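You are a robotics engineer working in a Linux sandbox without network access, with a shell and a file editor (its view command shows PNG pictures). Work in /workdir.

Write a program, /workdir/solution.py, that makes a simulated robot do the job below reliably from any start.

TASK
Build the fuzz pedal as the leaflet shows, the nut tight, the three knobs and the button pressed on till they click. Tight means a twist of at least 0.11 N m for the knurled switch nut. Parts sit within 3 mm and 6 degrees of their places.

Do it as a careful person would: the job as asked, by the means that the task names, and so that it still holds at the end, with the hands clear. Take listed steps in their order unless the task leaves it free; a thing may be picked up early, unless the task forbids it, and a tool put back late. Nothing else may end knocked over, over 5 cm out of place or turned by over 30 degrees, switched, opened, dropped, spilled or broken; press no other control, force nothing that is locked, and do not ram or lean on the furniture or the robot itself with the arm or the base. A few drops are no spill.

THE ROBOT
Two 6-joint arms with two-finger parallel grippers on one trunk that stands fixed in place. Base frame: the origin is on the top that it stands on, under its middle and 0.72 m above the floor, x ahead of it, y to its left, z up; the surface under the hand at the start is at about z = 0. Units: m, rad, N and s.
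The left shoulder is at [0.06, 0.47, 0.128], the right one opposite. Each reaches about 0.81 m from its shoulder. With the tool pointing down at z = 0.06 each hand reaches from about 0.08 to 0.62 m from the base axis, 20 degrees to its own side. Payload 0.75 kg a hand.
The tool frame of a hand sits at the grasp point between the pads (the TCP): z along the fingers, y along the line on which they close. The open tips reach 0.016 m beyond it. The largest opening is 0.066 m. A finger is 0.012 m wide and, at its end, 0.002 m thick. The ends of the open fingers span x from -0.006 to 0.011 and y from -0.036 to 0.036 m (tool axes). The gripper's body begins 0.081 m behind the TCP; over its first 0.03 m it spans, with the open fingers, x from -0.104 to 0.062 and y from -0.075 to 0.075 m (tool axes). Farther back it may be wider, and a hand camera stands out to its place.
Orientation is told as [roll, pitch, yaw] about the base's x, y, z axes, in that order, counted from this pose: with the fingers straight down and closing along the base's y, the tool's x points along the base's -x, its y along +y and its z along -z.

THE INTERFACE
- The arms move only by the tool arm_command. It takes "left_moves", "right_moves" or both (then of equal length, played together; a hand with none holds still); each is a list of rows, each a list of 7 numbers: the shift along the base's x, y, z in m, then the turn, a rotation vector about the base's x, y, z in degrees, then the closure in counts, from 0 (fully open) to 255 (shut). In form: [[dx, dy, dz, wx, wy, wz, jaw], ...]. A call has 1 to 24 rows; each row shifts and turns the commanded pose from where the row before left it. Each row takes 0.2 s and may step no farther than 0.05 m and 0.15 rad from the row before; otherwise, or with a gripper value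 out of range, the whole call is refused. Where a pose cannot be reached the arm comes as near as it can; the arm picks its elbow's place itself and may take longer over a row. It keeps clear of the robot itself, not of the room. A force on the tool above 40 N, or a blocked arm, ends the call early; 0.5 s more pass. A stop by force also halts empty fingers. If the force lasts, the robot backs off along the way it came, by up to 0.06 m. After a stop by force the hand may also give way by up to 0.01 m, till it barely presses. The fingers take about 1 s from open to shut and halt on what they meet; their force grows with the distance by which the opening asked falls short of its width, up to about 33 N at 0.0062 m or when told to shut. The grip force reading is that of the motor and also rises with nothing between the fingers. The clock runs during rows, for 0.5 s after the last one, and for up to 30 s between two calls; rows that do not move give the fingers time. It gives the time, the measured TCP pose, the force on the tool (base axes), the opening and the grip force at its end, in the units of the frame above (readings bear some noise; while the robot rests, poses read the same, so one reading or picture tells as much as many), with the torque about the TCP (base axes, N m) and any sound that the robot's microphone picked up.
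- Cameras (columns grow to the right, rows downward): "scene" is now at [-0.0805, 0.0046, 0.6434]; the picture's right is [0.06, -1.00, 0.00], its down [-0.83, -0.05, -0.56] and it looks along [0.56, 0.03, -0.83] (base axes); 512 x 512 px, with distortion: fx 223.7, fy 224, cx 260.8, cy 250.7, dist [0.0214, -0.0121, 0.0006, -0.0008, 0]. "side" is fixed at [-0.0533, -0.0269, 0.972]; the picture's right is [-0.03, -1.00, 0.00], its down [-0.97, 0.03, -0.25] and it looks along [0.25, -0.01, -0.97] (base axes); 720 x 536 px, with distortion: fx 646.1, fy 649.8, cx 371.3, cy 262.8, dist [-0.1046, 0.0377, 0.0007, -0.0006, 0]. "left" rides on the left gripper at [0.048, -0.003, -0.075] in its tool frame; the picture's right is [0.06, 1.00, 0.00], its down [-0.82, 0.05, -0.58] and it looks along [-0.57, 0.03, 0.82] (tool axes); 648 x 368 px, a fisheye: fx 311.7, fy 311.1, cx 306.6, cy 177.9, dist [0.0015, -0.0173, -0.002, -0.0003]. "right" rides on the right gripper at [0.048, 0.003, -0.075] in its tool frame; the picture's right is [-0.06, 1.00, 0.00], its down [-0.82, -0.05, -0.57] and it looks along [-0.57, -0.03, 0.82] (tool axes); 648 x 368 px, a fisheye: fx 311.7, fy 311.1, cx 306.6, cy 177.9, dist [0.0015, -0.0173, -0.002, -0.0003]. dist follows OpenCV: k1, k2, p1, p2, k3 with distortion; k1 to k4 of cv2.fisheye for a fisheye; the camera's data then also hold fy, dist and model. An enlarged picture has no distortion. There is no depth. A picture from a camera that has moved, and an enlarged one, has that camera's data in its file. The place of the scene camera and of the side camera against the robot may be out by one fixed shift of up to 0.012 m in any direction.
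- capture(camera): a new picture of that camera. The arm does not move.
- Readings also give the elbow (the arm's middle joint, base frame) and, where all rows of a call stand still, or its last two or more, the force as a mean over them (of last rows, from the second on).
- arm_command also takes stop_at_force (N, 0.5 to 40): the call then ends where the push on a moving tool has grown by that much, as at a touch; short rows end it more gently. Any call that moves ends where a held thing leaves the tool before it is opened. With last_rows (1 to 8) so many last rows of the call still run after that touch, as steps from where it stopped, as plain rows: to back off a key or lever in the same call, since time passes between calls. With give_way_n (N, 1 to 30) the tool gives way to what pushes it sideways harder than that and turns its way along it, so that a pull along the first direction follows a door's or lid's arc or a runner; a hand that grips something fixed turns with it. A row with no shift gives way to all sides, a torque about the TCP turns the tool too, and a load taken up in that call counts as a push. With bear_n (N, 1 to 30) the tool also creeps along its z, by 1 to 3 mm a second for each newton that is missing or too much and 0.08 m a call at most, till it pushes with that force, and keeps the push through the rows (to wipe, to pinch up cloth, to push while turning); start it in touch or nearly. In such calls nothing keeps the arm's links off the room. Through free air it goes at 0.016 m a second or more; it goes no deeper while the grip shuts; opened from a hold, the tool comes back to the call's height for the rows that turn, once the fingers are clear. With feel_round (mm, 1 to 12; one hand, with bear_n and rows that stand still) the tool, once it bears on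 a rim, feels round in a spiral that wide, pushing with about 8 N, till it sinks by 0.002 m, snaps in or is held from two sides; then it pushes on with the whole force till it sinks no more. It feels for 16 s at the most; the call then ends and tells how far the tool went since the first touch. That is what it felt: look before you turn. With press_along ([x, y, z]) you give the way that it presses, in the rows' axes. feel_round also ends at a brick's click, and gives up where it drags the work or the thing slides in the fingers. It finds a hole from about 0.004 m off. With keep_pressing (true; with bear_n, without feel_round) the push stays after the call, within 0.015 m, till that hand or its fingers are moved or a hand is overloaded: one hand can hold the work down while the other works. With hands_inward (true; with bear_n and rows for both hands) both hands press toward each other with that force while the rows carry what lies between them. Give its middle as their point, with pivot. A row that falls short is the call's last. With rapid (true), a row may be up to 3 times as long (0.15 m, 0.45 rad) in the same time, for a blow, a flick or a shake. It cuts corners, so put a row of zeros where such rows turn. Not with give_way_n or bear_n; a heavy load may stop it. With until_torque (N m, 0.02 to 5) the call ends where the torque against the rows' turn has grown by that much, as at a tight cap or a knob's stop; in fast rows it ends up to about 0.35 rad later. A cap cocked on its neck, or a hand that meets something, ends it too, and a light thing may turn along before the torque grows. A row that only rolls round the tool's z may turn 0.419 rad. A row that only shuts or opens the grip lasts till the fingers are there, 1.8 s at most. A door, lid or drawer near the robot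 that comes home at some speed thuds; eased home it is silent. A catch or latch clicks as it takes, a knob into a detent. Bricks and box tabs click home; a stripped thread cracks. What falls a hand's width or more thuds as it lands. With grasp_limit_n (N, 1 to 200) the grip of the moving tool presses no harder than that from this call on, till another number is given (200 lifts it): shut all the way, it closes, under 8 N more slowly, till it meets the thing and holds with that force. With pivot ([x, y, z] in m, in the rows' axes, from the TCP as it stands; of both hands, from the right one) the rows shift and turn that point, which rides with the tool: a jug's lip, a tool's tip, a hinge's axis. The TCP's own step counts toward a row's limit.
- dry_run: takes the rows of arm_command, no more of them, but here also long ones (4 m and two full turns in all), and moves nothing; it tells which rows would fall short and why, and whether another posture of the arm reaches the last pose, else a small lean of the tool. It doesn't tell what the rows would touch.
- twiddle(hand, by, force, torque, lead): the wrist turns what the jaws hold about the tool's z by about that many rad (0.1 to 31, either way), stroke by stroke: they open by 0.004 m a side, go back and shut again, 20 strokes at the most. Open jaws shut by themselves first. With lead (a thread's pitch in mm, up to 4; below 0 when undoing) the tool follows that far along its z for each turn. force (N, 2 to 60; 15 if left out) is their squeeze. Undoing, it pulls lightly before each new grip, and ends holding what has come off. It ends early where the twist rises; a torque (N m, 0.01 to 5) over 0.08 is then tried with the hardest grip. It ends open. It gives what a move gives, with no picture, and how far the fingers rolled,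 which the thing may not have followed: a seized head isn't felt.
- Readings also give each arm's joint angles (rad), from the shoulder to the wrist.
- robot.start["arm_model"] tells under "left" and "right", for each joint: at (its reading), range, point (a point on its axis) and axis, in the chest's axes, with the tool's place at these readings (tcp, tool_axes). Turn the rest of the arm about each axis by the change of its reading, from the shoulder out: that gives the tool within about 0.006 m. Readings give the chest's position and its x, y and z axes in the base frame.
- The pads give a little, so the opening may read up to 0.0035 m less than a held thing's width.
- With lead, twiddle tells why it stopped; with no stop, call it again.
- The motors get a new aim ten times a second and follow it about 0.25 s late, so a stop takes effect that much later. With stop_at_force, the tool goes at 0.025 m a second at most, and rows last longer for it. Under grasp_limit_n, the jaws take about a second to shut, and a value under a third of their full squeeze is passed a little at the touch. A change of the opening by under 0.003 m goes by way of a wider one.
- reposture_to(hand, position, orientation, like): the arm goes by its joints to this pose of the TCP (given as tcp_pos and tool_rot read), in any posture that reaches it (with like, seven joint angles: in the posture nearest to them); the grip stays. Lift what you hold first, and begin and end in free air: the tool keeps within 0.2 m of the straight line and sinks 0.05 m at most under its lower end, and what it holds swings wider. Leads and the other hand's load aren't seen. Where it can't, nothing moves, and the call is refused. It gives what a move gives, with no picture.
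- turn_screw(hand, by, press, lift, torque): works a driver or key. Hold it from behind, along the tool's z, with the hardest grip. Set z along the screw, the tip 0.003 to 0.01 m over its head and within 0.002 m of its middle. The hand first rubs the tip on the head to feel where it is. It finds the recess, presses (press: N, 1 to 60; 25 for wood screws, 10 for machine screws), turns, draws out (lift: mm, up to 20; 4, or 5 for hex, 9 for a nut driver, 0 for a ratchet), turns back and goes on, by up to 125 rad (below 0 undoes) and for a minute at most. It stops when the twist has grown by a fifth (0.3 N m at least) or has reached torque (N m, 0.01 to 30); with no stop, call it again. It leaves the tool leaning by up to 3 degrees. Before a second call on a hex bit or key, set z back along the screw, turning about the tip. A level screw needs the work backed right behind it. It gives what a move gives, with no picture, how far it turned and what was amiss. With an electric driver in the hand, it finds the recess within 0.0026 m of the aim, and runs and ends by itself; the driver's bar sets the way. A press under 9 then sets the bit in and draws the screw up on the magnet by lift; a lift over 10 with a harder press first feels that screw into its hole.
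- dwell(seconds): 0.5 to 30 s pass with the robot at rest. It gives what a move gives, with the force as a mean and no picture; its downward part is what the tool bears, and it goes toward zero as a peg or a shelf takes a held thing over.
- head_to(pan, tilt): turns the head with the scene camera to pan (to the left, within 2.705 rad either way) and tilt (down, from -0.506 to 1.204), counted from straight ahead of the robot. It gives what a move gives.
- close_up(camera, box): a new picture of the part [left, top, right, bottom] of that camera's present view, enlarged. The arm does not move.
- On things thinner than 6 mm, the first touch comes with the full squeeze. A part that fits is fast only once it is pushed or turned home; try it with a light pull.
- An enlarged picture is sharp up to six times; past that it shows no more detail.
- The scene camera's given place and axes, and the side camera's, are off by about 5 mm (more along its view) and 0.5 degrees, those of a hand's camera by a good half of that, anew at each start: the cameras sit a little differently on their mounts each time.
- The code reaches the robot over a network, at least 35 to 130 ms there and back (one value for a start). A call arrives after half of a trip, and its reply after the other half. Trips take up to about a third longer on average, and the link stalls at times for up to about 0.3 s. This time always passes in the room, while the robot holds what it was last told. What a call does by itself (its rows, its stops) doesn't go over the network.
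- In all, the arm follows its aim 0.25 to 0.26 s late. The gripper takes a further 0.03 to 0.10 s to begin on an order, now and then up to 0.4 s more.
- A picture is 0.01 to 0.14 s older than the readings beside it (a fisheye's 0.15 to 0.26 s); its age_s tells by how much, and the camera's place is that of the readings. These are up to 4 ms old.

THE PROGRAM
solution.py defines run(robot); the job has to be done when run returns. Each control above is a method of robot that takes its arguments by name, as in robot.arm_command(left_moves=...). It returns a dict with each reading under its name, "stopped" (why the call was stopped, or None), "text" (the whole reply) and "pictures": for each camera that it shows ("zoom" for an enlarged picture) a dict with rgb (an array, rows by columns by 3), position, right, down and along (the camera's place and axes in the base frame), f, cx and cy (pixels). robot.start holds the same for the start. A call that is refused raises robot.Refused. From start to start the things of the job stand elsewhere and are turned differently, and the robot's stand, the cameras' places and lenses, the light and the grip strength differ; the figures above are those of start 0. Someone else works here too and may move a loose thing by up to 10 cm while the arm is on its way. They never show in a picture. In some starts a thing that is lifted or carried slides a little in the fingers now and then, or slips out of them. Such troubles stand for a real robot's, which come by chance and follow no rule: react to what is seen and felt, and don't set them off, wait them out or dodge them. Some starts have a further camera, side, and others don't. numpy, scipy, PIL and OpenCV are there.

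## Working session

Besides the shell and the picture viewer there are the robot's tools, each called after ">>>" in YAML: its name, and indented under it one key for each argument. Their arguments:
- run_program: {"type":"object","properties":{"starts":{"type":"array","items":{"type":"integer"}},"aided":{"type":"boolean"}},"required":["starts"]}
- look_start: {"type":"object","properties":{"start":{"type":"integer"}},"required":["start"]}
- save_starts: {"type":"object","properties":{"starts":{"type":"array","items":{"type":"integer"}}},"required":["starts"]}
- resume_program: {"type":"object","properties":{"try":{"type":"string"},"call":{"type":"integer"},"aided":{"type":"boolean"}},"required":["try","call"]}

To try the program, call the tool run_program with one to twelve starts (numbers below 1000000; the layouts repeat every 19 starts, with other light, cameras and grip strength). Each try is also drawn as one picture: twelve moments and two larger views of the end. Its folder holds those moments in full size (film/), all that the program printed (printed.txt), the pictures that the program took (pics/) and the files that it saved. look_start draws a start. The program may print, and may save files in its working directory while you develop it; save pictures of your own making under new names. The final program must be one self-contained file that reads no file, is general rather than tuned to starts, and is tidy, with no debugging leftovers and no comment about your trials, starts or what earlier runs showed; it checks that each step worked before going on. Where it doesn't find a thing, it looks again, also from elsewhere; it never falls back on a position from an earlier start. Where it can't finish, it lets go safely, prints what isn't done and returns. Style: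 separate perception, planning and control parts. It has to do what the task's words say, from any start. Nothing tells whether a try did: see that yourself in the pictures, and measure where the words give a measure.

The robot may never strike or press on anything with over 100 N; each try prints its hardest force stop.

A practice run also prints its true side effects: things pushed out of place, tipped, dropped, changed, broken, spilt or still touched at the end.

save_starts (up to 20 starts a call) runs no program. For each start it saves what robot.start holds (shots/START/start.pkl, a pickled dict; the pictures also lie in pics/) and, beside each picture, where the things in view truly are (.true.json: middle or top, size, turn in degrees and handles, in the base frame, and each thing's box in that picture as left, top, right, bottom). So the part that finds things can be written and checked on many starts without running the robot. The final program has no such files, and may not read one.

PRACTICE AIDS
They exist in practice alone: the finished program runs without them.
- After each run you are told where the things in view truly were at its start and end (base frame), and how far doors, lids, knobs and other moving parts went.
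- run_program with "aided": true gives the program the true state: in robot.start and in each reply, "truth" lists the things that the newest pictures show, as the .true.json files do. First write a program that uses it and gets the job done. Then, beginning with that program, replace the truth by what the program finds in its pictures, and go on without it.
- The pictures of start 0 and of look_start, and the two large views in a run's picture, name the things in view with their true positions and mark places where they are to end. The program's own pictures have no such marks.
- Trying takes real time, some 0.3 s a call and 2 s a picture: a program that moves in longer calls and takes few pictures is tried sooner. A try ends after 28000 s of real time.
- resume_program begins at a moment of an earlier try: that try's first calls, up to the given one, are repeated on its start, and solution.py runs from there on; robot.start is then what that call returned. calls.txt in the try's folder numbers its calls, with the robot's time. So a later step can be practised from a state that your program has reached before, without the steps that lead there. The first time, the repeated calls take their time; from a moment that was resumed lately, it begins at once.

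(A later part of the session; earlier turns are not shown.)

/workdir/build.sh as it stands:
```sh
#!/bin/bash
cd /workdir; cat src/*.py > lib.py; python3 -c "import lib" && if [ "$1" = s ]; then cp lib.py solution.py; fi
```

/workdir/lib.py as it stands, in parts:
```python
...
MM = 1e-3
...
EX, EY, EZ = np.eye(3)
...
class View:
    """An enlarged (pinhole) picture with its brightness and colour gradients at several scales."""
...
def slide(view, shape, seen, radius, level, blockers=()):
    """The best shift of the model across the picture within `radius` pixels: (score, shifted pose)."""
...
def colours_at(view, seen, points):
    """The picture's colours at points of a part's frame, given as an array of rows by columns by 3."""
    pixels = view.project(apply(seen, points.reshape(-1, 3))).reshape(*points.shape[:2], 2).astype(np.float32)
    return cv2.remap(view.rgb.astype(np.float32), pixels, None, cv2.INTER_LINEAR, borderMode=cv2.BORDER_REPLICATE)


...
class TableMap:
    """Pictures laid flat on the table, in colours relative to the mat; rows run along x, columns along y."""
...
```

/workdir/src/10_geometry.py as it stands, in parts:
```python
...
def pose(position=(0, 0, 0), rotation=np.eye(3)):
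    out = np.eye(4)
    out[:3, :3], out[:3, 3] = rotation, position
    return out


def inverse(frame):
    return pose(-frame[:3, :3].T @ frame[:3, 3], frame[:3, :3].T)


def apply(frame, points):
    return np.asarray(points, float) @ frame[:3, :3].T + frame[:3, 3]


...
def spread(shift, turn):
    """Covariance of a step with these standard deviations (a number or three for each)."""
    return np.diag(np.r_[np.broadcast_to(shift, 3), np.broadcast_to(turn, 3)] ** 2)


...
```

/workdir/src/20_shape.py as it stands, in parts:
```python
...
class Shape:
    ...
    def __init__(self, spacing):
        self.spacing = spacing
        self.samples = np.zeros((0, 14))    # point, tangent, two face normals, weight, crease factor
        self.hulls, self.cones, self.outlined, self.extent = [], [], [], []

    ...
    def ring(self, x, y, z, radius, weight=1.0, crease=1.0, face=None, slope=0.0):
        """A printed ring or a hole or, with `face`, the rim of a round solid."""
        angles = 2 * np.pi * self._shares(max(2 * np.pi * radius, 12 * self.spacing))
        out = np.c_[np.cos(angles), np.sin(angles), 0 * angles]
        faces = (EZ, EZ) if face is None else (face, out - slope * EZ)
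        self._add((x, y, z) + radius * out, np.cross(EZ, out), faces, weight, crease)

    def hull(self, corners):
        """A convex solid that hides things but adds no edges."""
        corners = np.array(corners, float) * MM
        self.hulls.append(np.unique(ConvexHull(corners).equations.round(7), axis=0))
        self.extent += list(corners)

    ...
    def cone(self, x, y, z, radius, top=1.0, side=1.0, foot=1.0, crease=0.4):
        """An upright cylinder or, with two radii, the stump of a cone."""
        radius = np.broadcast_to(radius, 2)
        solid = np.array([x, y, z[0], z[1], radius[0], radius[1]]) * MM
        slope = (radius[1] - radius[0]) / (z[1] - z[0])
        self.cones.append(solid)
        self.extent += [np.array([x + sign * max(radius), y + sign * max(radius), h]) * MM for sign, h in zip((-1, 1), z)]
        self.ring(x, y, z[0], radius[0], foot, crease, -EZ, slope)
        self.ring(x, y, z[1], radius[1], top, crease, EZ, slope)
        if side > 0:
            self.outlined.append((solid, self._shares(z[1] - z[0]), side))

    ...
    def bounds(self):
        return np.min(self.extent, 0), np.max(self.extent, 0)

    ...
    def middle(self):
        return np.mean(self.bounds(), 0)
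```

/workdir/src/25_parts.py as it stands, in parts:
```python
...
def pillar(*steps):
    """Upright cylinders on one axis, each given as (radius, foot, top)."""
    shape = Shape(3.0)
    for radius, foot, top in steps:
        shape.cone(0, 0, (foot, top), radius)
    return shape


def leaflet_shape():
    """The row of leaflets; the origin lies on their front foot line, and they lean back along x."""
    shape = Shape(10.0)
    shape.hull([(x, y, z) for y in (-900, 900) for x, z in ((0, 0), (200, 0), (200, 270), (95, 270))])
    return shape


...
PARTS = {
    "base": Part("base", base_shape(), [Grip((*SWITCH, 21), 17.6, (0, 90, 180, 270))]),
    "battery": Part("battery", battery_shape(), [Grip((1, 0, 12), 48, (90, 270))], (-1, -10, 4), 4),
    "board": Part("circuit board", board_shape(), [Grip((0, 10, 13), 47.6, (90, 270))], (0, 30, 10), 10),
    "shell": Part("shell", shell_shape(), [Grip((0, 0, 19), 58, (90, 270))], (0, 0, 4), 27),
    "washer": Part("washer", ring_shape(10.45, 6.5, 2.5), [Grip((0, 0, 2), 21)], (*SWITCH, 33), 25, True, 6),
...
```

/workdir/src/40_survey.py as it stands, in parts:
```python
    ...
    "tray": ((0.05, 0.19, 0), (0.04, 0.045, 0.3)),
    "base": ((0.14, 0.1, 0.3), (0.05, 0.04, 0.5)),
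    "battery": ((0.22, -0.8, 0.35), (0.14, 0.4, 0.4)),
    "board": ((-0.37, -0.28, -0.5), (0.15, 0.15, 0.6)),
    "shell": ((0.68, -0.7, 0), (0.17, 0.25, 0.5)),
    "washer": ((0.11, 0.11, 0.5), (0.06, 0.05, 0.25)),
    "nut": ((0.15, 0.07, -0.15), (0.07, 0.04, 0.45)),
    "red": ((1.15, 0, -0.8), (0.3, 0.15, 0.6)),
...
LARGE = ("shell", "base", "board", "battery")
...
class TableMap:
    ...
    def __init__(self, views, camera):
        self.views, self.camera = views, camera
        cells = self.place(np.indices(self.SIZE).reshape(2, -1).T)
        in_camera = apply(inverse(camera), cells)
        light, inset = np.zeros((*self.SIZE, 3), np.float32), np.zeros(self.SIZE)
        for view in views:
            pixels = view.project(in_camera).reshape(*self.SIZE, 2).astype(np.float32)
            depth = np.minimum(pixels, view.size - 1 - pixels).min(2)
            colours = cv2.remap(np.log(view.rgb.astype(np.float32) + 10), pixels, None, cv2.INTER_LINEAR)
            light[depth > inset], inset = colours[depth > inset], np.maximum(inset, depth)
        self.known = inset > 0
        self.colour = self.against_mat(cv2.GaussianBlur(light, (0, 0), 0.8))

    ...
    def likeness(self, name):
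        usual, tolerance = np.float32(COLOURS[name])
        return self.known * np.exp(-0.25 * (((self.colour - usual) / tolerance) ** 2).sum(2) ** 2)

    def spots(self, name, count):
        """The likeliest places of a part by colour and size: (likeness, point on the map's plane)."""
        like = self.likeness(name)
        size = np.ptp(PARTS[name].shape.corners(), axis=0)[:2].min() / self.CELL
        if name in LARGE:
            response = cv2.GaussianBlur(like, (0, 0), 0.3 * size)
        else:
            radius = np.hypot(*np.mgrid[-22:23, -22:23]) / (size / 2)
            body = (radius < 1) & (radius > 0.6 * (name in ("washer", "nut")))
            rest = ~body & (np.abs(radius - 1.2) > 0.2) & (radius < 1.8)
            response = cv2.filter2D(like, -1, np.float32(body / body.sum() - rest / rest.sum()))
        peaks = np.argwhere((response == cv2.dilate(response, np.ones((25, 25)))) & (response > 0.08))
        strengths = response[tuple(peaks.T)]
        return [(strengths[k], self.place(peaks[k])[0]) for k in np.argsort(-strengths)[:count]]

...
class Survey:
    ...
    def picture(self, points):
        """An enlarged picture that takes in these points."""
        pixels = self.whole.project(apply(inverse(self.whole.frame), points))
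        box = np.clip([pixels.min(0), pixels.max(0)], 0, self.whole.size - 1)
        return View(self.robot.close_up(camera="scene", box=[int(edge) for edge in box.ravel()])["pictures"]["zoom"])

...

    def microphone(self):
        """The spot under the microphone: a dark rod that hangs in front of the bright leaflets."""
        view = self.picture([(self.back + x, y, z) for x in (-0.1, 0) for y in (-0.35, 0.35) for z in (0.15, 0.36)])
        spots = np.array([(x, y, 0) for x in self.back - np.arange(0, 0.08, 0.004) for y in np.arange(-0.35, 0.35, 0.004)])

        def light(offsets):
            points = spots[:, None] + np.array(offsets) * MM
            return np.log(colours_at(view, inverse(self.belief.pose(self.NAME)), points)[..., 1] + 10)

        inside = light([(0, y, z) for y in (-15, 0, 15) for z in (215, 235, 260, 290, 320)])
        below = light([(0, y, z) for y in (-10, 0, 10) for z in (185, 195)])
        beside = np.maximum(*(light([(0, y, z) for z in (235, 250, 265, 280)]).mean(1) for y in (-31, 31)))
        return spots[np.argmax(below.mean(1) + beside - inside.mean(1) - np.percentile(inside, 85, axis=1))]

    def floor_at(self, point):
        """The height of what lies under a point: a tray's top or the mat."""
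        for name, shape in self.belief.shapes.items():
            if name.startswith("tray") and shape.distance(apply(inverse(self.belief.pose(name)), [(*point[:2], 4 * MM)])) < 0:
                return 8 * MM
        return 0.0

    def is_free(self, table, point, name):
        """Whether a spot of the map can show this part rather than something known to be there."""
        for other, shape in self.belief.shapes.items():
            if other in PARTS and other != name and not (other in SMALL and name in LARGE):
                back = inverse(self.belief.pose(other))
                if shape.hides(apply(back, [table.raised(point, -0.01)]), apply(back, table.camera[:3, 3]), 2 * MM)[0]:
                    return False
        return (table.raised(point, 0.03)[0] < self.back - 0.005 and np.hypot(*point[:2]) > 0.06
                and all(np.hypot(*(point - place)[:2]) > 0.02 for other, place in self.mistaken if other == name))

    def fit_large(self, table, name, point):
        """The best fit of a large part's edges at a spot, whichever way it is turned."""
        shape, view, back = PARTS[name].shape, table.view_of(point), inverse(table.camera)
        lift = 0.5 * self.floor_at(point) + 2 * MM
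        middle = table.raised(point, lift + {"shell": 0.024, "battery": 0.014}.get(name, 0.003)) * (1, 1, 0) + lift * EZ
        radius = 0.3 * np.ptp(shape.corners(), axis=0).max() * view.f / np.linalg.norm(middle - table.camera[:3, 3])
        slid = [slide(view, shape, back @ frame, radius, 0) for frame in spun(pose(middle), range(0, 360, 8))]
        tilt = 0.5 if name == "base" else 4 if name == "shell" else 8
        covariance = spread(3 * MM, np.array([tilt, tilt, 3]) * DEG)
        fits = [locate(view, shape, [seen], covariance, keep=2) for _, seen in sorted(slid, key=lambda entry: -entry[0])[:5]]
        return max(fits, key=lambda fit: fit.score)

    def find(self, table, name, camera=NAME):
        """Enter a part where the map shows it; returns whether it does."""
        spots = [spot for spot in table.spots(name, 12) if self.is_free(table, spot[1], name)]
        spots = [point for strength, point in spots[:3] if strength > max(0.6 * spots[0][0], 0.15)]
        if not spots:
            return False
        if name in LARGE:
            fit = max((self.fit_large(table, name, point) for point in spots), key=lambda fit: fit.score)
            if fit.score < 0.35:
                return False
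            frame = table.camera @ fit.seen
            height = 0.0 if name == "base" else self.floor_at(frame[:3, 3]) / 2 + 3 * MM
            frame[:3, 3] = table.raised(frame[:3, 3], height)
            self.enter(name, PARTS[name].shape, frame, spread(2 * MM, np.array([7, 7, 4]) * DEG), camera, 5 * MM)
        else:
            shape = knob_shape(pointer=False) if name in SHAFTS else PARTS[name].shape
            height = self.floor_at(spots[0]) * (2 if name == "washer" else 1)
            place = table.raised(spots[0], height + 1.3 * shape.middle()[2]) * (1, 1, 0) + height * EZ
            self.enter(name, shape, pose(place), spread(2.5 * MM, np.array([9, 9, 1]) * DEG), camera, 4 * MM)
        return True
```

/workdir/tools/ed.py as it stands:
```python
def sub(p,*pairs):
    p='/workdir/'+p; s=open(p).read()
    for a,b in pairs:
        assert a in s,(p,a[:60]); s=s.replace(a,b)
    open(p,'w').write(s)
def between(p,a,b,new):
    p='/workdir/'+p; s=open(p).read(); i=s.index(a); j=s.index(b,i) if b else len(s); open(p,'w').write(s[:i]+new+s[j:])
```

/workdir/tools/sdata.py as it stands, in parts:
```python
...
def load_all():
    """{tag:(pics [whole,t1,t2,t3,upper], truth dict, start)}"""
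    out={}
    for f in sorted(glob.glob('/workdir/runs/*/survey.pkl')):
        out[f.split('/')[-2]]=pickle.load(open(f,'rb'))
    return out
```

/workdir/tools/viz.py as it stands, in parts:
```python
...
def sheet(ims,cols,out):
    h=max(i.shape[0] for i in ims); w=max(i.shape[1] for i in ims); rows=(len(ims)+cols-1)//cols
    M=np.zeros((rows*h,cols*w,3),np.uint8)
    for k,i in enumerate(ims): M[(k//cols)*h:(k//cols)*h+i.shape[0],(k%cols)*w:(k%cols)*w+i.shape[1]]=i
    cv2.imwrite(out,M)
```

```bash
cd /workdir && cat src/80_steps.py tools/harness.py tools/t_survey.py tools/t_dbg.py tools/sdata.py tools/ed.py tools/viz.py tools/mont.py solution.py
```

```text
# ======================================================================================
# Control: the steps of the job
# ======================================================================================

class Lost(Trouble):
    """A part is not where it was believed to be."""


class Job:
    def __init__(self, robot):
        self.robot, self.belief = robot, Belief()
        self.arms = {hand: Arm(robot, self.belief, hand) for hand in HANDS}
        self.active = None
        exact = spread(0.1 * MM, 0.01 * DEG)
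        fixtures = {"post": (pillar((48, 0, 30), (40, 30, 700)), (0, 0, 0))}
        for hand, arm in self.arms.items():
            fixtures[hand + " foot"] = pillar((115, 0, 20), (80, 20, 190)), arm.chain.points[0] * (1, 1, 0)
        for name, (shape, place) in fixtures.items():
            self.belief.shapes[name] = shape
            self.belief.place(name, None, pose(place), exact)

    def park(self, arm):
        side = 1 if arm.hand == "left" else -1
        arm.travel(pose((0.27, side * 0.44, 0.2), DOWN))

    def clear_view(self):
        """From the start: draw each hand back, away from what hangs over the table, and park it."""
        for hand, arm in self.arms.items():
            side = 1 if hand == "left" else -1
            _, y, z = arm.tool[:3, 3]
            if side * y < 0.3:
                arm.travel(pose((0.2, y, z), DOWN))
                arm.travel(pose((0.2, side * 0.3, 0.2), DOWN))
            self.park(arm)

    def use(self, hand):
        if self.active not in (None, hand):
            self.park(self.arms[self.active])
        self.active = hand
        return self.arms[hand]

    def fitted(self):
        return [name for name in PARTS if self.belief.parent.get(name) == "base"]

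    def landmarks(self, name):
        """What to look at on the pedal to find a part's place."""
        if "shell" not in self.fitted():
            return ["base"]
        return ["shell", "board" if name in SHAFTS else "switch"]

    def lies_flat(self, name, height=0.0):
        frame = self.belief.pose(name)
        flat = pose((*frame[:2, 3], height), rot(yaw_of(frame) * EZ))
        self.belief.observe(name, None, flat, np.diag(np.array([0, 0, 1 / (0.4 * MM), 1 / (0.2 * DEG), 1 / (0.2 * DEG), 0]) ** 2))

    def pick(self, name, goals):
        belief = self.belief
        grasp = choose_grasp(belief, name, goals)
        if grasp is None:
            raise Trouble(f"no grasp for the {PARTS[name].label}")
        arm = self.use(grasp.hand)
        arm.opening = grasp.opening
        arm.travel(backed(belief.pose(name) @ grasp.tool, 0.075))
        if not arm.camera.look(name):
            raise Lost(name)
        grasp = choose_grasp(belief, name, goals, [arm.hand])
        arm.opening = grasp.opening
        clear = belief.shapes[name].bounds()[1][2] - grasp.tool[2, 3] + 0.016 + 0.008
        arm.travel(backed(belief.pose(name) @ grasp.tool, clear + 0.01))
        if not arm.camera.look(name):
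            raise Lost(name)
        arm.settle(backed(belief.pose(name) @ grasp.tool, clear), 1.2 * MM, 4 * MM, 1.5 * DEG)
        arm.glide(backed(belief.pose(name) @ grasp.tool, 0.002), still=1)
        arm.camera.look(name)
        arm.settle(belief.pose(name) @ grasp.tool, 1.0 * MM, 1.3 * MM, 1.2 * DEG)
        arm.set_jaws(0)
        if abs(arm.width - grasp.width + 1) > 3.5:
            raise Trouble(f"the {PARTS[name].label} is not between the fingers")
        belief.attach(name, arm.hand)
        belief.loosen(name, spread(1.0 * MM, 3 * DEG))
        arm.glide(shifted(arm.tool, 0.04 * EZ), 0.08, still=1)
        if not arm.camera.look(name):
            raise Lost(name)
        return arm, grasp

    def holding_at(self, arm, frame, height=0.0):
        """The tool pose that holds the carried part this high over a pose."""
        return shifted(frame, height * EZ) @ inverse(self.belief.pose(arm.load, arm.hand))

    def release(self, arm, parent=None, rise=0.05):
        name = arm.load
        arm.set_jaws(min(arm.width + 7, FULL_OPENING))
        self.belief.attach(name, parent)
        self.belief.loosen(name, spread(1.0 * MM, 2 * DEG))
        arm.glide(backed(arm.tool, rise), 0.08, still=1)

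    def seat(self, arm, grasp):
        """Where the carried part belongs; a round part keeps the turn that was planned."""
        name = arm.load
        frame = self.belief.pose("base") @ seat_of(name)
        if name in SHAFTS:
            frame = self.belief.pose("board") @ inverse(seat_of("board")) @ seat_of(name)
        if PARTS[name].round:
            frame = frame @ pose(rotation=rot(yaw_of(inverse(frame) @ grasp.goal) * EZ))
        return frame

    def line_up(self, arm, grasp):
        name = arm.load
        entry = PARTS[name].entry * MM
        aside = shifted(self.seat(arm, grasp), max(entry + 0.02, 0.07 - PARTS[name].seat[2] * MM) * EZ)
        if name == "shell":
            aside = shifted(aside, 0.0 * EZ - 0.075 * (grasp.goal @ grasp.tool)[:3, 0])
        arm.travel(self.holding_at(arm, aside))
        arm.camera.look(name, *self.landmarks(name))
        if name == "shell":
            arm.glide(self.holding_at(arm, self.seat(arm, grasp), 0.064), 0.1)
        arm.glide(self.holding_at(arm, self.seat(arm, grasp), entry + 0.006), still=1)
        arm.camera.look(name, *self.landmarks(name))
        arm.settle(self.holding_at(arm, self.seat(arm, grasp), entry + 0.003), 0.7 * MM, 2 * MM, 0.8 * DEG)

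    def goals_for(self, name):
        seat = shifted(self.belief.pose("base") @ seat_of(name), PARTS[name].drop * MM * EZ)
        turns = range(0, 360, 15) if PARTS[name].round else (0,)
        return [(0.0, goal) for goal in spun(seat, turns)]


"""Dev-only: logging, overlays, checkpoints."""
import sys, os, pickle, time, traceback; sys.path.insert(0,'/workdir'); sys.path.insert(0,'/workdir/tools')
import lib
from lib import *
from viz import overlay
np.set_printoptions(linewidth=200,suppress=True,precision=2)
TRUE={'base':'pedal base','battery':'block battery','board':'circuit board','shell':'pedal shell','washer':'nylon washer','nut':'knurled switch nut','button':'footswitch button','red':'red pedal knob','cream':'cream pedal knob','blue':'blue pedal knob'}
LOG=open('log.txt','w'); os.makedirs('ov',exist_ok=True)
def log(*a): print(f'[{P.n}]',*a,file=LOG,flush=True)
class Proxy:
    n=0; truth={}; t=0
    def bind(s,robot): s.r=robot; s.start=robot.start; s.Refused=robot.Refused; s.note(robot.start); return s
    def note(s,r):
        s.t=r.get('t',s.t)
        for t in r.get('truth') or []:
            if isinstance(t,dict): s.truth[t['name']]=t
    def __getattr__(s,k):
        if k.startswith('__') or k in('r','start','Refused'): raise AttributeError(k)
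        def call(**kw):
            r=getattr(s.r,k)(**kw); s.n+=1; s.note(r)
            if k not in('close_up','capture'):
                h=kw.get('hand') or ('left' if 'left_moves' in kw else 'right'); rows=kw.get(h+'_moves')
                o={a:b for a,b in kw.items() if not a.endswith('moves')}
                extra=[l for l in r['text'].split('\n') if l.strip() and not l.startswith(('t:','left_','right_','chest','head pan','left joints','right joints'))]
                log(f"t={r['t']:.0f}",k if k!='arm_command' else '',h[0],len(rows or ()),(np.sum(rows,0)[:3]*1000).round(1) if rows else '',o or '','p',(np.array(r[h+'_tcp_pos'])*1000).round(1),'F',r[h+'_force'],'Tz',r[h+'_torque'][2],'w',round(r[h+'_gripper_width']*1000,1),r[h+'_finger_force'],r['stopped'] or '',' | '.join(extra)[:400])
            return r
        return call
    def __reduce__(s): return (getP,())
P=Proxy()
def getP(): return P
def mmdeg(e): return np.r_[e[:3]/MM,e[3:]/DEG].round(1)
_fit=HandCamera.fit; _look=HandCamera.look; ITEMS=[]
def fit(self,view,name,*a,**k):
    t=time.time(); prior=self.belief.pose(name,self.name); sd=np.sqrt(np.diag(self.belief.doubt(name,self.name))); bl=self.blockers(name); f=_fit(self,view,name,*a,**k)
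    log('   fit',name,f'{f.score:.2f} {f.support:.0f} chi {self.surprise(name,f):.0f} f{view.f:.0f}','innov',mmdeg(offset(prior,f.seen)),'sd',mmdeg(sd),f'{time.time()-t:.1f}s')
    if ITEMS and ITEMS[0][0] is not view: ITEMS.clear()
    ITEMS.append((view,self.belief.shapes[name],f.seen,bl,f'{name} {f.score:.2f}'))
    cv2.imwrite(f'ov/{P.n:03d}.jpg',overlay(view,[i[1:4] for i in ITEMS],text=f'{P.n} '+' '.join(i[4] for i in ITEMS)))
    return f
HandCamera.fit=fit
_cg=lib.choose_grasp
def cg(belief,name,*a,**k):
    t=time.time(); g=_cg(belief,name,*a,**k)
    log('   grasp',name,None if g is None else (g.hand,f'cost {g.cost:.1f} open {g.opening:.0f} z-axis in part',g.tool[:3,2].round(2),'cam side',(belief.pose(name)@g.tool)[:2,0].round(1),(g.goal@g.tool)[:2,0].round(1)),f'{time.time()-t:.1f}s'); return g
lib.choose_grasp=cg
MOVES=[]; _send=Arm.send
def send(self,aims,still=0,**o):
    rec=dict(h=self.hand,q0=self.angles.copy(),a0=self.aim.copy(),aims=np.array(aims),still=still,o=o,load=self.load,sag=self.sag.copy(),n=P.n)
    try: return _send(self,aims,still,**o)
    finally:
        rec.update(q1=self.angles.copy(),F=self.force,stop=self.reply['stopped']); pickle.dump(rec,MOVEF); MOVEF.flush()
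MOVEF=open('moves.pkl','wb'); Arm.send=send
def checkpoint(job,tag,extra=None):
    st=P.start; P.start=None
    pickle.dump((job,extra,P.n),open(f'cp_{tag}.pkl','wb')); P.start=st; log('== checkpoint',tag); print('cp',tag,P.n)
def restore(run,tag):
    job,extra,P.n=pickle.load(open(f'/workdir/runs/{run}/cp_{tag}.pkl','rb')); return job,extra
def true_pose(name):
    t=P.truth[TRUE[name]]; T=pose(t['centre'],rot(EZ*t['yaw']*DEG)); return T@pose([-.001*(name=='battery'),0,-t['size'][2]/2]),t['tilt']
def fake_survey(job,names=None):
    P.head_to(pan=0.0,tilt=1.1); P.capture(camera='scene'); B=job.belief; rng=np.random.default_rng(0)
    for n in names or PARTS:
        if TRUE[n] not in P.truth: print('no truth',n); continue
        T,tilt=true_pose(n); B.shapes[n]=PARTS[n].shape; B.place(n,None,T,spread(3*MM,np.array([1+tilt,1+tilt,3])*DEG))
    if names: return
    ex=spread(.1*MM,.01*DEG)
    for n,k,sh in(('knob tray','knob board',tray_shape(170,130)),('case tray','case board',tray_shape(200,180))):
        t=P.truth[k]; B.shapes[n]=sh; B.place(n,None,pose([*t['centre'][:2],0],rot(EZ*t['yaw']*DEG)),ex)
    B.shapes['mic']=pillar((33,215,350),(28,350,470)); B.place('mic',None,pose([*P.truth['boom microphone']['centre'][:2],0]),ex)
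    B.shapes['leaflets']=leaflet_shape(); B.place('leaflets',None,pose([P.truth['pedal leaflet']['centre'][0]-.1,0,0]),ex)
def rel(job,n):
    B=job.belief; return mmdeg(offset(B.pose('base')@seat_of(n),B.pose(n)))
def true_rel(n):
    return mmdeg(offset(true_pose('base')[0]@seat_of(n),true_pose(n)[0])),true_pose(n)[1],P.truth[TRUE[n]]['foot_top_z']
def calib(job):
    B=job.belief
    for h in HANDS: log('   calib',h,'bias',(B.local[h+' bias']*1000).round(),'flange',mmdeg(offset(pose(),B.local[h])),'sd',mmdeg(np.sqrt(np.diag(B.covariance[B.block[h],B.block[h]]))),'cam',(B.local[h+' camera'][:3,3]*1000).round(1))
import sys,time; sys.path.insert(0,'/workdir/tools')
from sdata import *; from viz import *
np.set_printoptions(linewidth=200,suppress=True,precision=2)
TRUE={'base':'pedal base','battery':'block battery','board':'circuit board','shell':'pedal shell','washer':'nylon washer','nut':'knurled switch nut','button':'footswitch button','red':'red pedal knob','cream':'cream pedal knob','blue':'blue pedal knob'}
D=load_all()
for k,(pics,T,st) in D.items():
    if sys.argv[1:] and not any(a in k for a in sys.argv[1:]): continue
    t0=time.time(); S=Survey.__new__(Survey); B=S.belief=Belief(); S.back=np.inf; S.mistaken=[]
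    V=[View(p) for p in pics[1:-1]]; B.place(S.NAME,None,V[0].frame,spread(8*MM,.5*DEG)); S.picture=lambda pts:View(pics[-1])
    M=TableMap(V,V[0].frame); S.furnish(M); E={}; bad=[]
    for n in LARGE+SMALL:
        if not S.find(M,n): bad.append(n+' missing'); continue
        F=B.pose(n); t=T[TRUE[n]]; E[n]=(apply(F,PARTS[n].shape.middle())-t['centre'])[:2]*1000
        if n in LARGE:
            dy=wrap(yaw_of(F)-t['yaw']*DEG)/DEG; dt=tilt_of(F)/DEG-t['tilt']
            if abs(dy)>6 or abs(dt)>10: bad.append(f'{n} yaw {dy:.0f} tilt {tilt_of(F)/DEG:.0f}/{t["tilt"]}')
    m=np.median(list(E.values()),0)
    bad+=[f'{n} {(e-m).round()}' for n,e in E.items() if np.hypot(*(e-m))>6]
    lf=T.get('pedal leaflet',T.get('pickup leaflet'))['centre'][0]-.097
    tr=[(np.ptp(B.shapes[n].corners(),axis=0)[:2]*1000).round().astype(int).tolist() for n in B.shapes if n.startswith('tray')]
    print(k,f'{time.time()-t0:.0f}s off',m.round(),'back',round((S.back-lf)*1000-m[0]),'mic',((B.pose('microphone')[:2,3]-T['boom microphone']['centre'][:2])*1000-m).round(),tr,bad)
import sys; sys.path.insert(0,'/workdir/tools')
from sdata import *; from viz import *
D=load_all(); ims=[]
for a in sys.argv[1:]:
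    k,n=a.split(':'); pics,T,st=[D[q] for q in D if q.endswith(k)][-1]
    V=[View(p) for p in pics[1:-1]]; M=TableMap(V,V[0].frame)
    im=np.clip(np.exp(np.dstack([M.colour[...,2]+M.colour[...,1],M.colour[...,2],M.colour[...,2]+M.colour[...,0]]))*90,0,255).astype(np.uint8)
    L=M.likeness(n); im[...,1]=np.maximum(im[...,1],(L*255).astype(np.uint8)); sp=M.spots(n,5)
    for s,p in sp:
        c=M.cells(p[None])[0].astype(int); cv2.circle(im,(int(c[1]),int(c[0])),22,(0,0,255),2)
    print(a,[(round(float(s),2),p[:2].round(3).tolist()) for s,p in sp])
    ims.append(cv2.resize(im[::-1,::-1],None,fx=.48,fy=.48,interpolation=cv2.INTER_AREA))
sheet(ims,2,'/workdir/v/a.jpg')
import sys,pickle,json,glob,os; sys.path.insert(0,'/workdir')
import numpy as np
def load_all():
    """{tag:(pics [whole,t1,t2,t3,upper], truth dict, start)}"""
    out={}
    for f in sorted(glob.glob('/workdir/runs/*/survey.pkl')):
        out[f.split('/')[-2]]=pickle.load(open(f,'rb'))
    return out
def sub(p,*pairs):
    p='/workdir/'+p; s=open(p).read()
    for a,b in pairs:
        assert a in s,(p,a[:60]); s=s.replace(a,b)
    open(p,'w').write(s)
def between(p,a,b,new):
    p='/workdir/'+p; s=open(p).read(); i=s.index(a); j=s.index(b,i) if b else len(s); open(p,'w').write(s[:i]+new+s[j:])
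import sys; sys.path.insert(0,'/workdir'); sys.path.insert(0,'/workdir/tools')
from lib import *
def overlay(view,items,blockers=(),gam=0.65,size=None,text=None):
    im=(255*(view.rgb[...,::-1]/255.)**gam).astype(np.uint8).copy()
    s=1 if size is None else size/im.shape[1]
    if size: im=cv2.resize(im,None,fx=s,fy=s,interpolation=cv2.INTER_AREA if s<1 else cv2.INTER_CUBIC)
    for shape,seen,*bl in items:
        px,n,w,_=visible_edges(view,shape,seen,bl[0] if bl else blockers)
        if len(px)==0: continue
        o,st=edge_peaks(view,0,px,n,4); g=match_edges(o,st,np.zeros(len(px)),1.3)[2]
        for p,q in zip((px+0.5)*s-0.5,g):
            cv2.circle(im,(int(round(p[0]*16)),int(round(p[1]*16))),14,(0,255,0) if q>0.4 else (0,0,255),-1,cv2.LINE_AA,4)
    if text: cv2.putText(im,text,(3,14),0,0.45,(0,255,255),1)
    return im
def sheet(ims,cols,out):
    h=max(i.shape[0] for i in ims); w=max(i.shape[1] for i in ims); rows=(len(ims)+cols-1)//cols
    M=np.zeros((rows*h,cols*w,3),np.uint8)
    for k,i in enumerate(ims): M[(k//cols)*h:(k//cols)*h+i.shape[0],(k%cols)*w:(k%cols)*w+i.shape[1]]=i
    cv2.imwrite(out,M)
import sys, cv2, numpy as np
def mont(files,out,cols=2,scale=1.0,label=True):
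    ims=[cv2.imread(f) for f in files]
    ims=[cv2.resize(i,None,fx=scale,fy=scale,interpolation=cv2.INTER_AREA if scale<1 else cv2.INTER_CUBIC) for i in ims]
    h=max(i.shape[0] for i in ims); w=max(i.shape[1] for i in ims)
    rows=(len(ims)+cols-1)//cols
    M=np.zeros((rows*h,cols*w,3),np.uint8)
    for k,i in enumerate(ims):
        y,x=(k//cols)*h,(k%cols)*w
        M[y:y+i.shape[0],x:x+i.shape[1]]=i
        if label: cv2.putText(M,'/'.join(files[k].split('/')[-1:]),(x+3,y+14),0,0.45,(0,255,255),1)
    cv2.imwrite(out,M)
if __name__=='__main__':
    mont(sys.argv[4:],sys.argv[1],int(sys.argv[2]),float(sys.argv[3]))
import sys; sys.path.insert(0,'/workdir/tools')
from harness import *
def run(robot):
    job=Job(P.bind(robot)); job.clear_view(); P.head_to(pan=0.0,tilt=1.1)
    c=P.capture(camera='scene')['pictures']['scene']; f=c['f']; pics=[c]
    for u,v,hf in ((-.48,-.01,.3),(0,-.01,.3),(.48,-.01,.3),(0,-.5,.6)):
        pics.append(P.close_up(camera='scene',box=[int(e) for e in(c['cx']+f*(u-hf),max(0,c['cy']+f*(v-hf)),c['cx']+f*(u+hf),c['cy']+f*(v+hf))])['pictures']['zoom'])
    pickle.dump((pics,P.truth,{k:v for k,v in robot.start.items()}),open('survey.pkl','wb'))
```

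```bash
cd /workdir && ./build.sh && python3 tools/t_survey.py
```

```text
021_start10 4s off [-0. -2.] back 7 mic [-22. -52.] [[181, 200], [172, 131]] ['red [ 1. -7.]', 'washer [-117.   71.]', 'cream [ 5. -5.]', 'nut [ 371. -177.]']
021_start11 5s off [-6. -5.] back 4 mic [19. -7.] [[130, 171], [202, 182]] ['battery yaw 176 tilt 28/0', 'shell [-0.  7.]', 'battery [6. 1.]', 'washer [262. 285.]', 'nut [-0. -7.]']
021_start12 4s off [ 4. -2.] back 3 mic [ 6. -8.] [[168, 128], [179, 199]] []
021_start13 4s off [23.  9.] back 8 mic [-25. -55.] [[169, 130], [181, 198]] ['base yaw -104 tilt 1/0', 'base [119.  50.]', 'red [-7. -3.]']
021_start14 3s off [ -3. -10.] back 5 mic [0. 6.] [[131, 172], [181, 201]] ['cream [ 1. -7.]']
021_start15 3s off [9. 4.] back 4 mic [23. -2.] [[170, 130], [202, 181]] ['shell [0. 6.]']
021_start16 4s off [ 5. -9.] back 4 mic [-25. -49.] [[170, 130], [198, 180]] []
021_start17 5s off [  2. -13.] back 2 mic [13. -1.] [[171, 130], [179, 199]] ['blue [ 4. -8.]']
021_start4 4s off [13. -7.] back 6 mic [-23. -45.] [[199, 180], [130, 170]] ['cream [ 6. -6.]', 'nut [-196.  233.]']
021_start5 2s off [10.  2.] back 7 mic [ -6. -52.] [[132, 173], [183, 204]] ['board missing', 'battery [-6.  8.]', 'blue [ 5. -7.]', 'nut [ 4. -9.]']
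021_start6 4s off [ 6. -9.] back 7 mic [-26. -53.] [[181, 201], [170, 130]] ['red [-7. -1.]']
021_start9 4s off [ 2. -1.] back 3 mic [-14. -53.] [[169, 128], [201, 180]] []
```

View /workdir/start0/pics/000_scene.png

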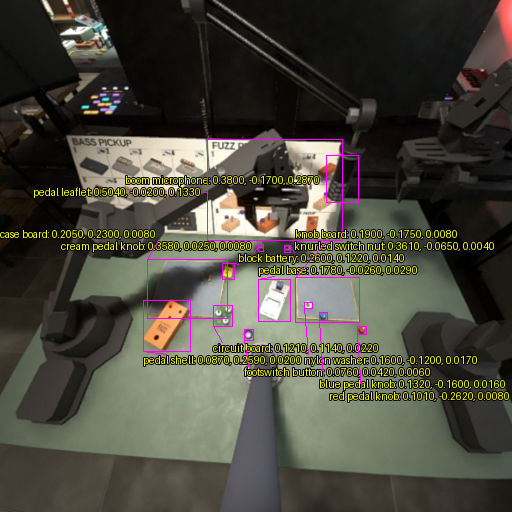

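```bash
cd /workdir && cat tools/t_col2.py && python3 tools/t_col2.py 2>&1 | head -60
```

```text
import sys; sys.path.insert(0,'/workdir/tools')
from sdata import *; from viz import *
np.set_printoptions(linewidth=200,suppress=True,precision=2)
TRUE={'base':'pedal base','battery':'block battery','board':'circuit board','shell':'pedal shell','washer':'nylon washer','nut':'knurled switch nut','button':'footswitch button','red':'red pedal knob','cream':'cream pedal knob','blue':'blue pedal knob','tray':'knob board'}
def rel(rgb): r,g,b=np.log(np.array(rgb)/90.); return np.array([r-g,b-g,g])
G={'base':(140,120,135),'battery':(200,160,25),'board':(35,70,45),'shell':(220,100,35),'washer':(190,170,185),'nut':(85,70,75),'button':(70,30,100),'red':(160,35,35),'cream':(200,165,150),'blue':(40,65,135),'tray':(105,100,125)}
D=load_all(); S={n:[] for n in G}; W=[]
for k,(pics,T,st) in D.items():
    V=[View(p) for p in pics[1:4]]; M=TableMap(V,V[0].frame)
    for n,t in TRUE.items():
        c=M.cells(np.array([T[t]['centre']]))[0].round().astype(int); r=22 if n not in('base','shell') else 30
        P=M.colour[max(c[0]-r,0):c[0]+r,c[1]-r:c[1]+r].reshape(-1,3); m=rel(G[n])
        for it in range(4):
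            d=(((P-m)*(1,1,.25))**2).sum(1); q=P[np.argsort(d)[:{'base':1500,'shell':1000,'battery':500,'board':400,'tray':1000}.get(n,130)]]; m=np.median(q,0)
        S[n].append(q)
    c=M.cells(apply(pose(T['knob board']['centre'],rot(EZ*T['knob board']['yaw']*DEG)),[(0,.064,0)]))[0].round().astype(int)
    P=M.colour[c[0]-22:c[0]+22,c[1]-20:c[1]+20].reshape(-1,3); W.append(P[np.argsort(-(P[:,0]-P[:,1]))[:60]])
S['wood']=W
for n in S:
    m=np.array([np.median(q,0) for q in S[n]]); A=np.vstack(S[n])
    print(f'{n:8s}',A.mean(0),'sd',A.std(0),'medians',m.min(0),m.max(0),'corr',np.corrcoef(A.T)[[0,0,1],[1,2,2]])
base     [0.15 0.1  0.21] sd [0.02 0.01 0.22] medians [ 0.12  0.08 -0.06] [0.19 0.12 0.62] corr [-0.66 -0.58  0.43]
battery  [ 0.22 -0.81  0.37] sd [0.08 0.27 0.13] medians [ 0.06 -1.11  0.27] [ 0.29 -0.23  0.5 ] corr [-0.9   0.27 -0.33]
board    [-0.37 -0.28 -0.44] sd [0.12 0.09 0.25] medians [-0.5  -0.35 -1.14] [-0.17 -0.1  -0.23] corr [0.82 0.07 0.28]
shell    [ 0.68 -0.72  0.08] sd [0.06 0.09 0.04] medians [ 0.49 -0.83  0.03] [ 0.73 -0.46  0.12] corr [-0.87 -0.09  0.16]
washer   [0.11 0.11 0.48] sd [0.03 0.03 0.13] medians [0.05 0.08 0.29] [0.15 0.19 0.6 ] corr [-0.88  0.33 -0.42]
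nut      [ 0.17  0.07 -0.25] sd [0.05 0.02 0.16] medians [ 0.05  0.04 -0.41] [0.25 0.1  0.13] corr [ 0.19 -0.44 -0.16]
button   [ 0.58  0.82 -1.01] sd [0.04 0.03 0.24] medians [ 0.49  0.81 -1.34] [ 0.61  0.83 -0.53] corr [0.21 0.02 0.08]
red      [ 1.18  0.   -0.78] sd [0.09 0.03 0.23] medians [ 1.05 -0.06 -1.37] [ 1.28  0.04 -0.52] corr [-0.21 -0.27  0.85]
cream    [ 0.16 -0.04  0.4 ] sd [0.04 0.03 0.22] medians [ 0.05 -0.09 -0.05] [0.2  0.   0.57] corr [-0.62  0.38  0.4 ]
blue     [-0.24  0.56 -0.25] sd [0.08 0.07 0.15] medians [-0.31  0.44 -0.55] [-0.09  0.62 -0.05] corr [-0.82  0.46 -0.02]
tray     [0.05 0.19 0.04] sd [0.01 0.01 0.02] medians [ 0.04  0.18 -0.01] [0.06 0.2  0.07] corr [0.38 0.17 0.46]
wood     [ 0.2  -0.07  0.04] sd [0.02 0.02 0.04] medians [ 0.18 -0.1   0.02] [ 0.23 -0.05  0.08] corr [0.12 0.68 0.35]
```

```bash
cd /workdir && python3 - <<'E'
import sys; sys.path.insert(0,'tools')
from sdata import *; from viz import *
D=load_all(); ims=[]
for k in ('021_start13','021_start5','021_start10','021_start4'):
    pics,T,st=D[k]; V=[View(p) for p in pics[1:-1]]; M=TableMap(V,V[0].frame)
    im=np.clip(np.exp(np.dstack([M.colour[...,2]+M.colour[...,1],M.colour[...,2],M.colour[...,2]+M.colour[...,0]]))*100,0,255).astype(np.uint8)
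    ims.append(cv2.resize(im[::-1,::-1],None,fx=.75,fy=.75,interpolation=cv2.INTER_AREA))
sheet(ims,2,'v/a.jpg')
E
```

```text
(no output)
```

View /workdir/v/a.jpg

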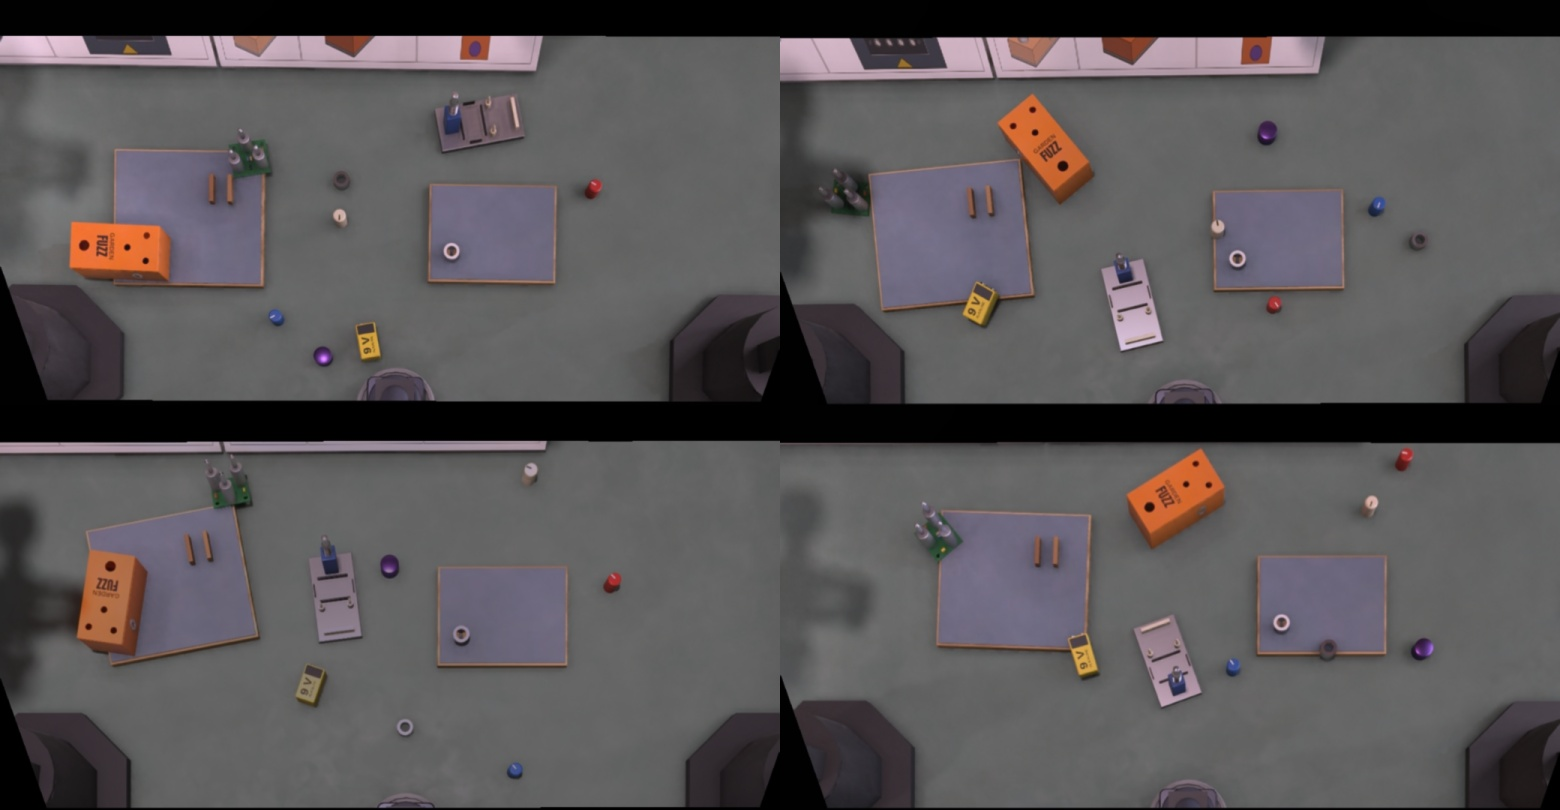

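```bash
cd /workdir && python3 - <<'E'
import sys; sys.path.insert(0,'tools')
from sdata import *; from viz import *
D=load_all(); ims=[]
for k in list(D)[:12]:
    pics,T,st=D[k]; V=View(pics[-1]); m=T['boom microphone']['centre']
    ys=np.arange(.12,-.12,-.001)+m[1]; zs=np.arange(.42,.1,-.001)
    pts=np.array([[(m[0],y,z) for y in ys] for z in zs])
    im=colours_at(V,inverse(V.frame),pts); ims.append((255*(im[...,::-1]/255)**.6).astype(np.uint8))
sheet(ims,6,'v/a.jpg')
E
```

```text
(no output)
```

View /workdir/v/a.jpg

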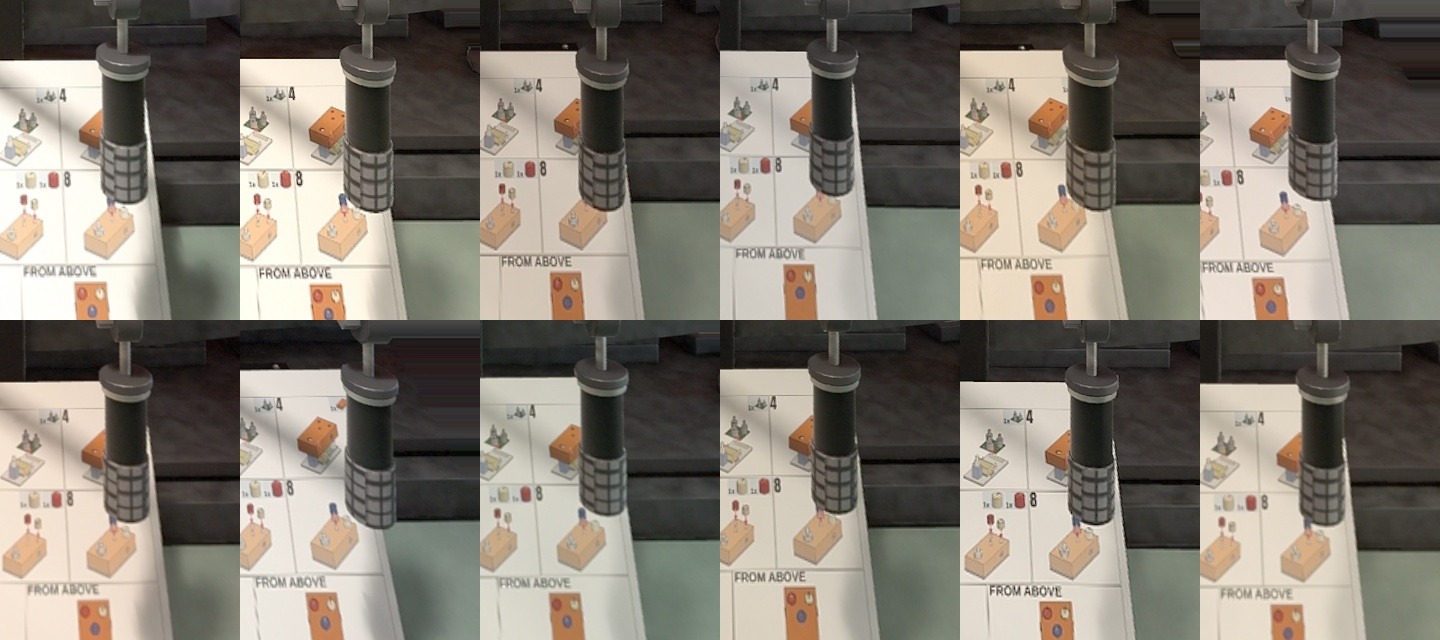

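```bash
cd /workdir && python3 - <<'E'
import sys; sys.path.insert(0,'tools')
from ed import *
sub('src/25_parts.py',('''def leaflet_shape():''','''def microphone_shape():
    shape = pillar((23, 225, 280), (21, 280, 340), (26, 340, 356), (5, 356, 400))
    for height in (238, 252, 266):
        shape.ring(0, 0, height, 23, face=-EZ)
    return shape


def leaflet_shape():'''))
between('src/40_survey.py','    def microphone(self):','    def floor_at','''    def microphone(self):
        """The spot under the microphone that hangs in front of the leaflets."""
        view = self.picture([(self.back + x, y, z) for x in (-0.1, 0) for y in (-0.35, 0.35) for z in (0.15, 0.4)])
        camera, shape = self.belief.pose(self.NAME), microphone_shape()
        tried = [slide(view, shape, inverse(camera) @ pose((self.back - 0.03, y, 0)), 0.035 * view.f / 0.6, 0)
                 for y in np.arange(-0.32, 0.33, 0.04)]
        return apply(camera @ max(tried, key=lambda entry: entry[0])[1], shape.middle()) * (1, 1, 0)

''')
between('src/40_survey.py','    def spots(self, name, count):','        size = np.ptp','''    def covered(self, shape, frame):
        """The cells in which a thing shows, with a rim of a few millimetres."""
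        mask = np.zeros(self.SIZE, np.uint8)
        for corners in shape.pieces():
            cells = self.cells(np.minimum(apply(frame, corners), (1, 1, 0.3)))
            cv2.fillConvexPoly(mask, cv2.convexHull(np.int32(cells[:, ::-1])), 1)
        return cv2.dilate(mask, np.ones((5, 5))) > 0

    def spots(self, name, free):
        """The likeliest places of a part, by colour and size, in the free cells: (likeness, point)."""
        like = self.likeness(name) * free
''')
sub('src/40_survey.py',('np.argsort(-strengths)[:count]]','np.argsort(-strengths)[:4]]'),('(response > 0.08))','(response > 0.08) & free)'))
between('src/40_survey.py','    def is_free(self','    def fit_large','''    def free_cells(self, table, name):
        """Where the map can show this part rather than something else that is known."""
        free = np.ones(table.SIZE, bool)
        for other, shape in self.belief.shapes.items():
            if other in ("post", "leaflets", *(LARGE if name in LARGE else PARTS)) and other != name:
                free &= ~table.covered(shape, self.belief.pose(other))
        for other, place in self.mistaken:
            if other == name:
                free &= ~table.covered(pillar((14, 0, 10)), pose(place))
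        return free

''')
sub('src/40_survey.py',('''        spots = [spot for spot in table.spots(name, 12) if self.is_free(table, spot[1], name)]
        spots = [point for strength, point in spots[:3] if strength > max(0.6 * spots[0][0], 0.15)]
''','''        spots = table.spots(name, self.free_cells(table, name))
        if name == "washer":        # too thin to be taken from the mat, it is laid out raised on a tray
            spots.sort(key=lambda spot: -spot[0] * (1 + (self.floor_at(spot[1]) > 0)))
        spots = [point for strength, point in spots if strength > max(0.5 * spots[0][0], 0.1)]
'''),('"base": ((0.14, 0.1, 0.3), (0.05, 0.04, 0.5))','"base": ((0.15, 0.1, 0.15), (0.06, 0.045, 0.7))'),
('"board": ((-0.37, -0.28, -0.5), (0.15, 0.15, 0.6))','"board": ((-0.37, -0.26, -0.7), (0.19, 0.17, 0.9))'),
('"washer": ((0.11, 0.11, 0.5), (0.06, 0.05, 0.25))','"washer": ((0.11, 0.11, 0.5), (0.07, 0.06, 0.35))'),
('"nut": ((0.15, 0.07, -0.15), (0.07, 0.04, 0.45))','"nut": ((0.14, 0.075, 0), (0.1, 0.045, 0.6))'),
('np.float32) + 10), pixels','np.float32) + 5), pixels'),('spread(2.5 * MM, np.array([9, 9, 1])','spread(4 * MM, np.array([9, 9, 1])'))
sub('src/20_shape.py',('''        self.hulls, self.cones, self.outlined, self.extent = [], [], [], []''','''        self.hulls, self.cones, self.outlined = [], [], []
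        self.pieces = []                    # for each solid, points that span it'''),
('self.extent += list(corners)','self.pieces.append(corners)'),
('''        self.extent += [np.array([x + sign * max(radius), y + sign * max(radius), h]) * MM for sign, h in zip((-1, 1), z)]
''','''        self.pieces.append(np.array([(x + r * np.cos(angle), y + r * np.sin(angle), h)
                                     for r, h in zip(radius, z) for angle in np.arange(12) * np.pi / 6]) * MM)
'''),('return np.min(self.extent, 0), np.max(self.extent, 0)','points = np.vstack(self.pieces)\n        return points.min(0), points.max(0)'))
sub('src/40_survey.py',('shape.pieces():','shape.pieces:'))
sub('tools/t_survey.py',("S.picture=lambda","B.shapes['post']=pillar((48, 0, 30), (40, 30, 700)); B.place('post',None,pose(),spread(1e-4,1e-4)); S.picture=lambda"))
E
./build.sh && python3 tools/t_survey.py
```

```text
021_start10 4s off [-1. -2.] back 8 mic [ 6. -1.] [[181, 200], [172, 131]] ['red [ 2. -7.]', 'cream [ 6. -5.]', 'nut [-96. 383.]']
021_start11 5s off [-6. -7.] back 3 mic [-1.  2.] [[130, 171], [202, 182]] ['battery yaw 176 tilt 28/0', 'blue missing', 'shell [-1.  9.]', 'battery [6. 3.]']
021_start12 5s off [ 4. -2.] back 3 mic [ 2. -1.] [[168, 128], [179, 199]] []
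021_start13 5s off [24.  8.] back 7 mic [ 5. -6.] [[169, 130], [181, 198]] ['battery missing']
021_start14 5s off [-3. -9.] back 4 mic [ 4. -1.] [[131, 172], [201, 181]] ['blue missing', 'cream [ 1. -8.]']
021_start15 4s off [8. 4.] back 5 mic [-1.  1.] [[170, 130], [202, 181]] ['board yaw 102 tilt 23/18', 'shell [1. 6.]', 'board [-3. -5.]']
021_start16 3s off [  6. -10.] back 3 mic [2. 2.] [[170, 130], [198, 180]] ['blue missing']
021_start17 4s off [  2. -13.] back 2 mic [ 9. -1.] [[171, 130], [179, 199]] ['blue [ 5. -9.]']
021_start4 5s off [14. -7.] back 6 mic [3. 0.] [[199, 180], [170, 130]] ['red [ 6. -5.]', 'cream [ 6. -6.]', 'nut [-113. -313.]']
021_start5 4s off [10.  1.] back 7 mic [7. 2.] [[132, 173], [183, 204]] ['shell [-4.  6.]', 'board [-8. 10.]', 'battery [-6.  9.]', 'blue [ 5. -6.]', 'nut [ 4. -9.]']
021_start6 4s off [ 6. -9.] back 7 mic [ 7. -6.] [[181, 201], [170, 130]] []
021_start9 4s off [ 2. -2.] back 3 mic [ 3. -1.] [[169, 129], [202, 180]] []
```

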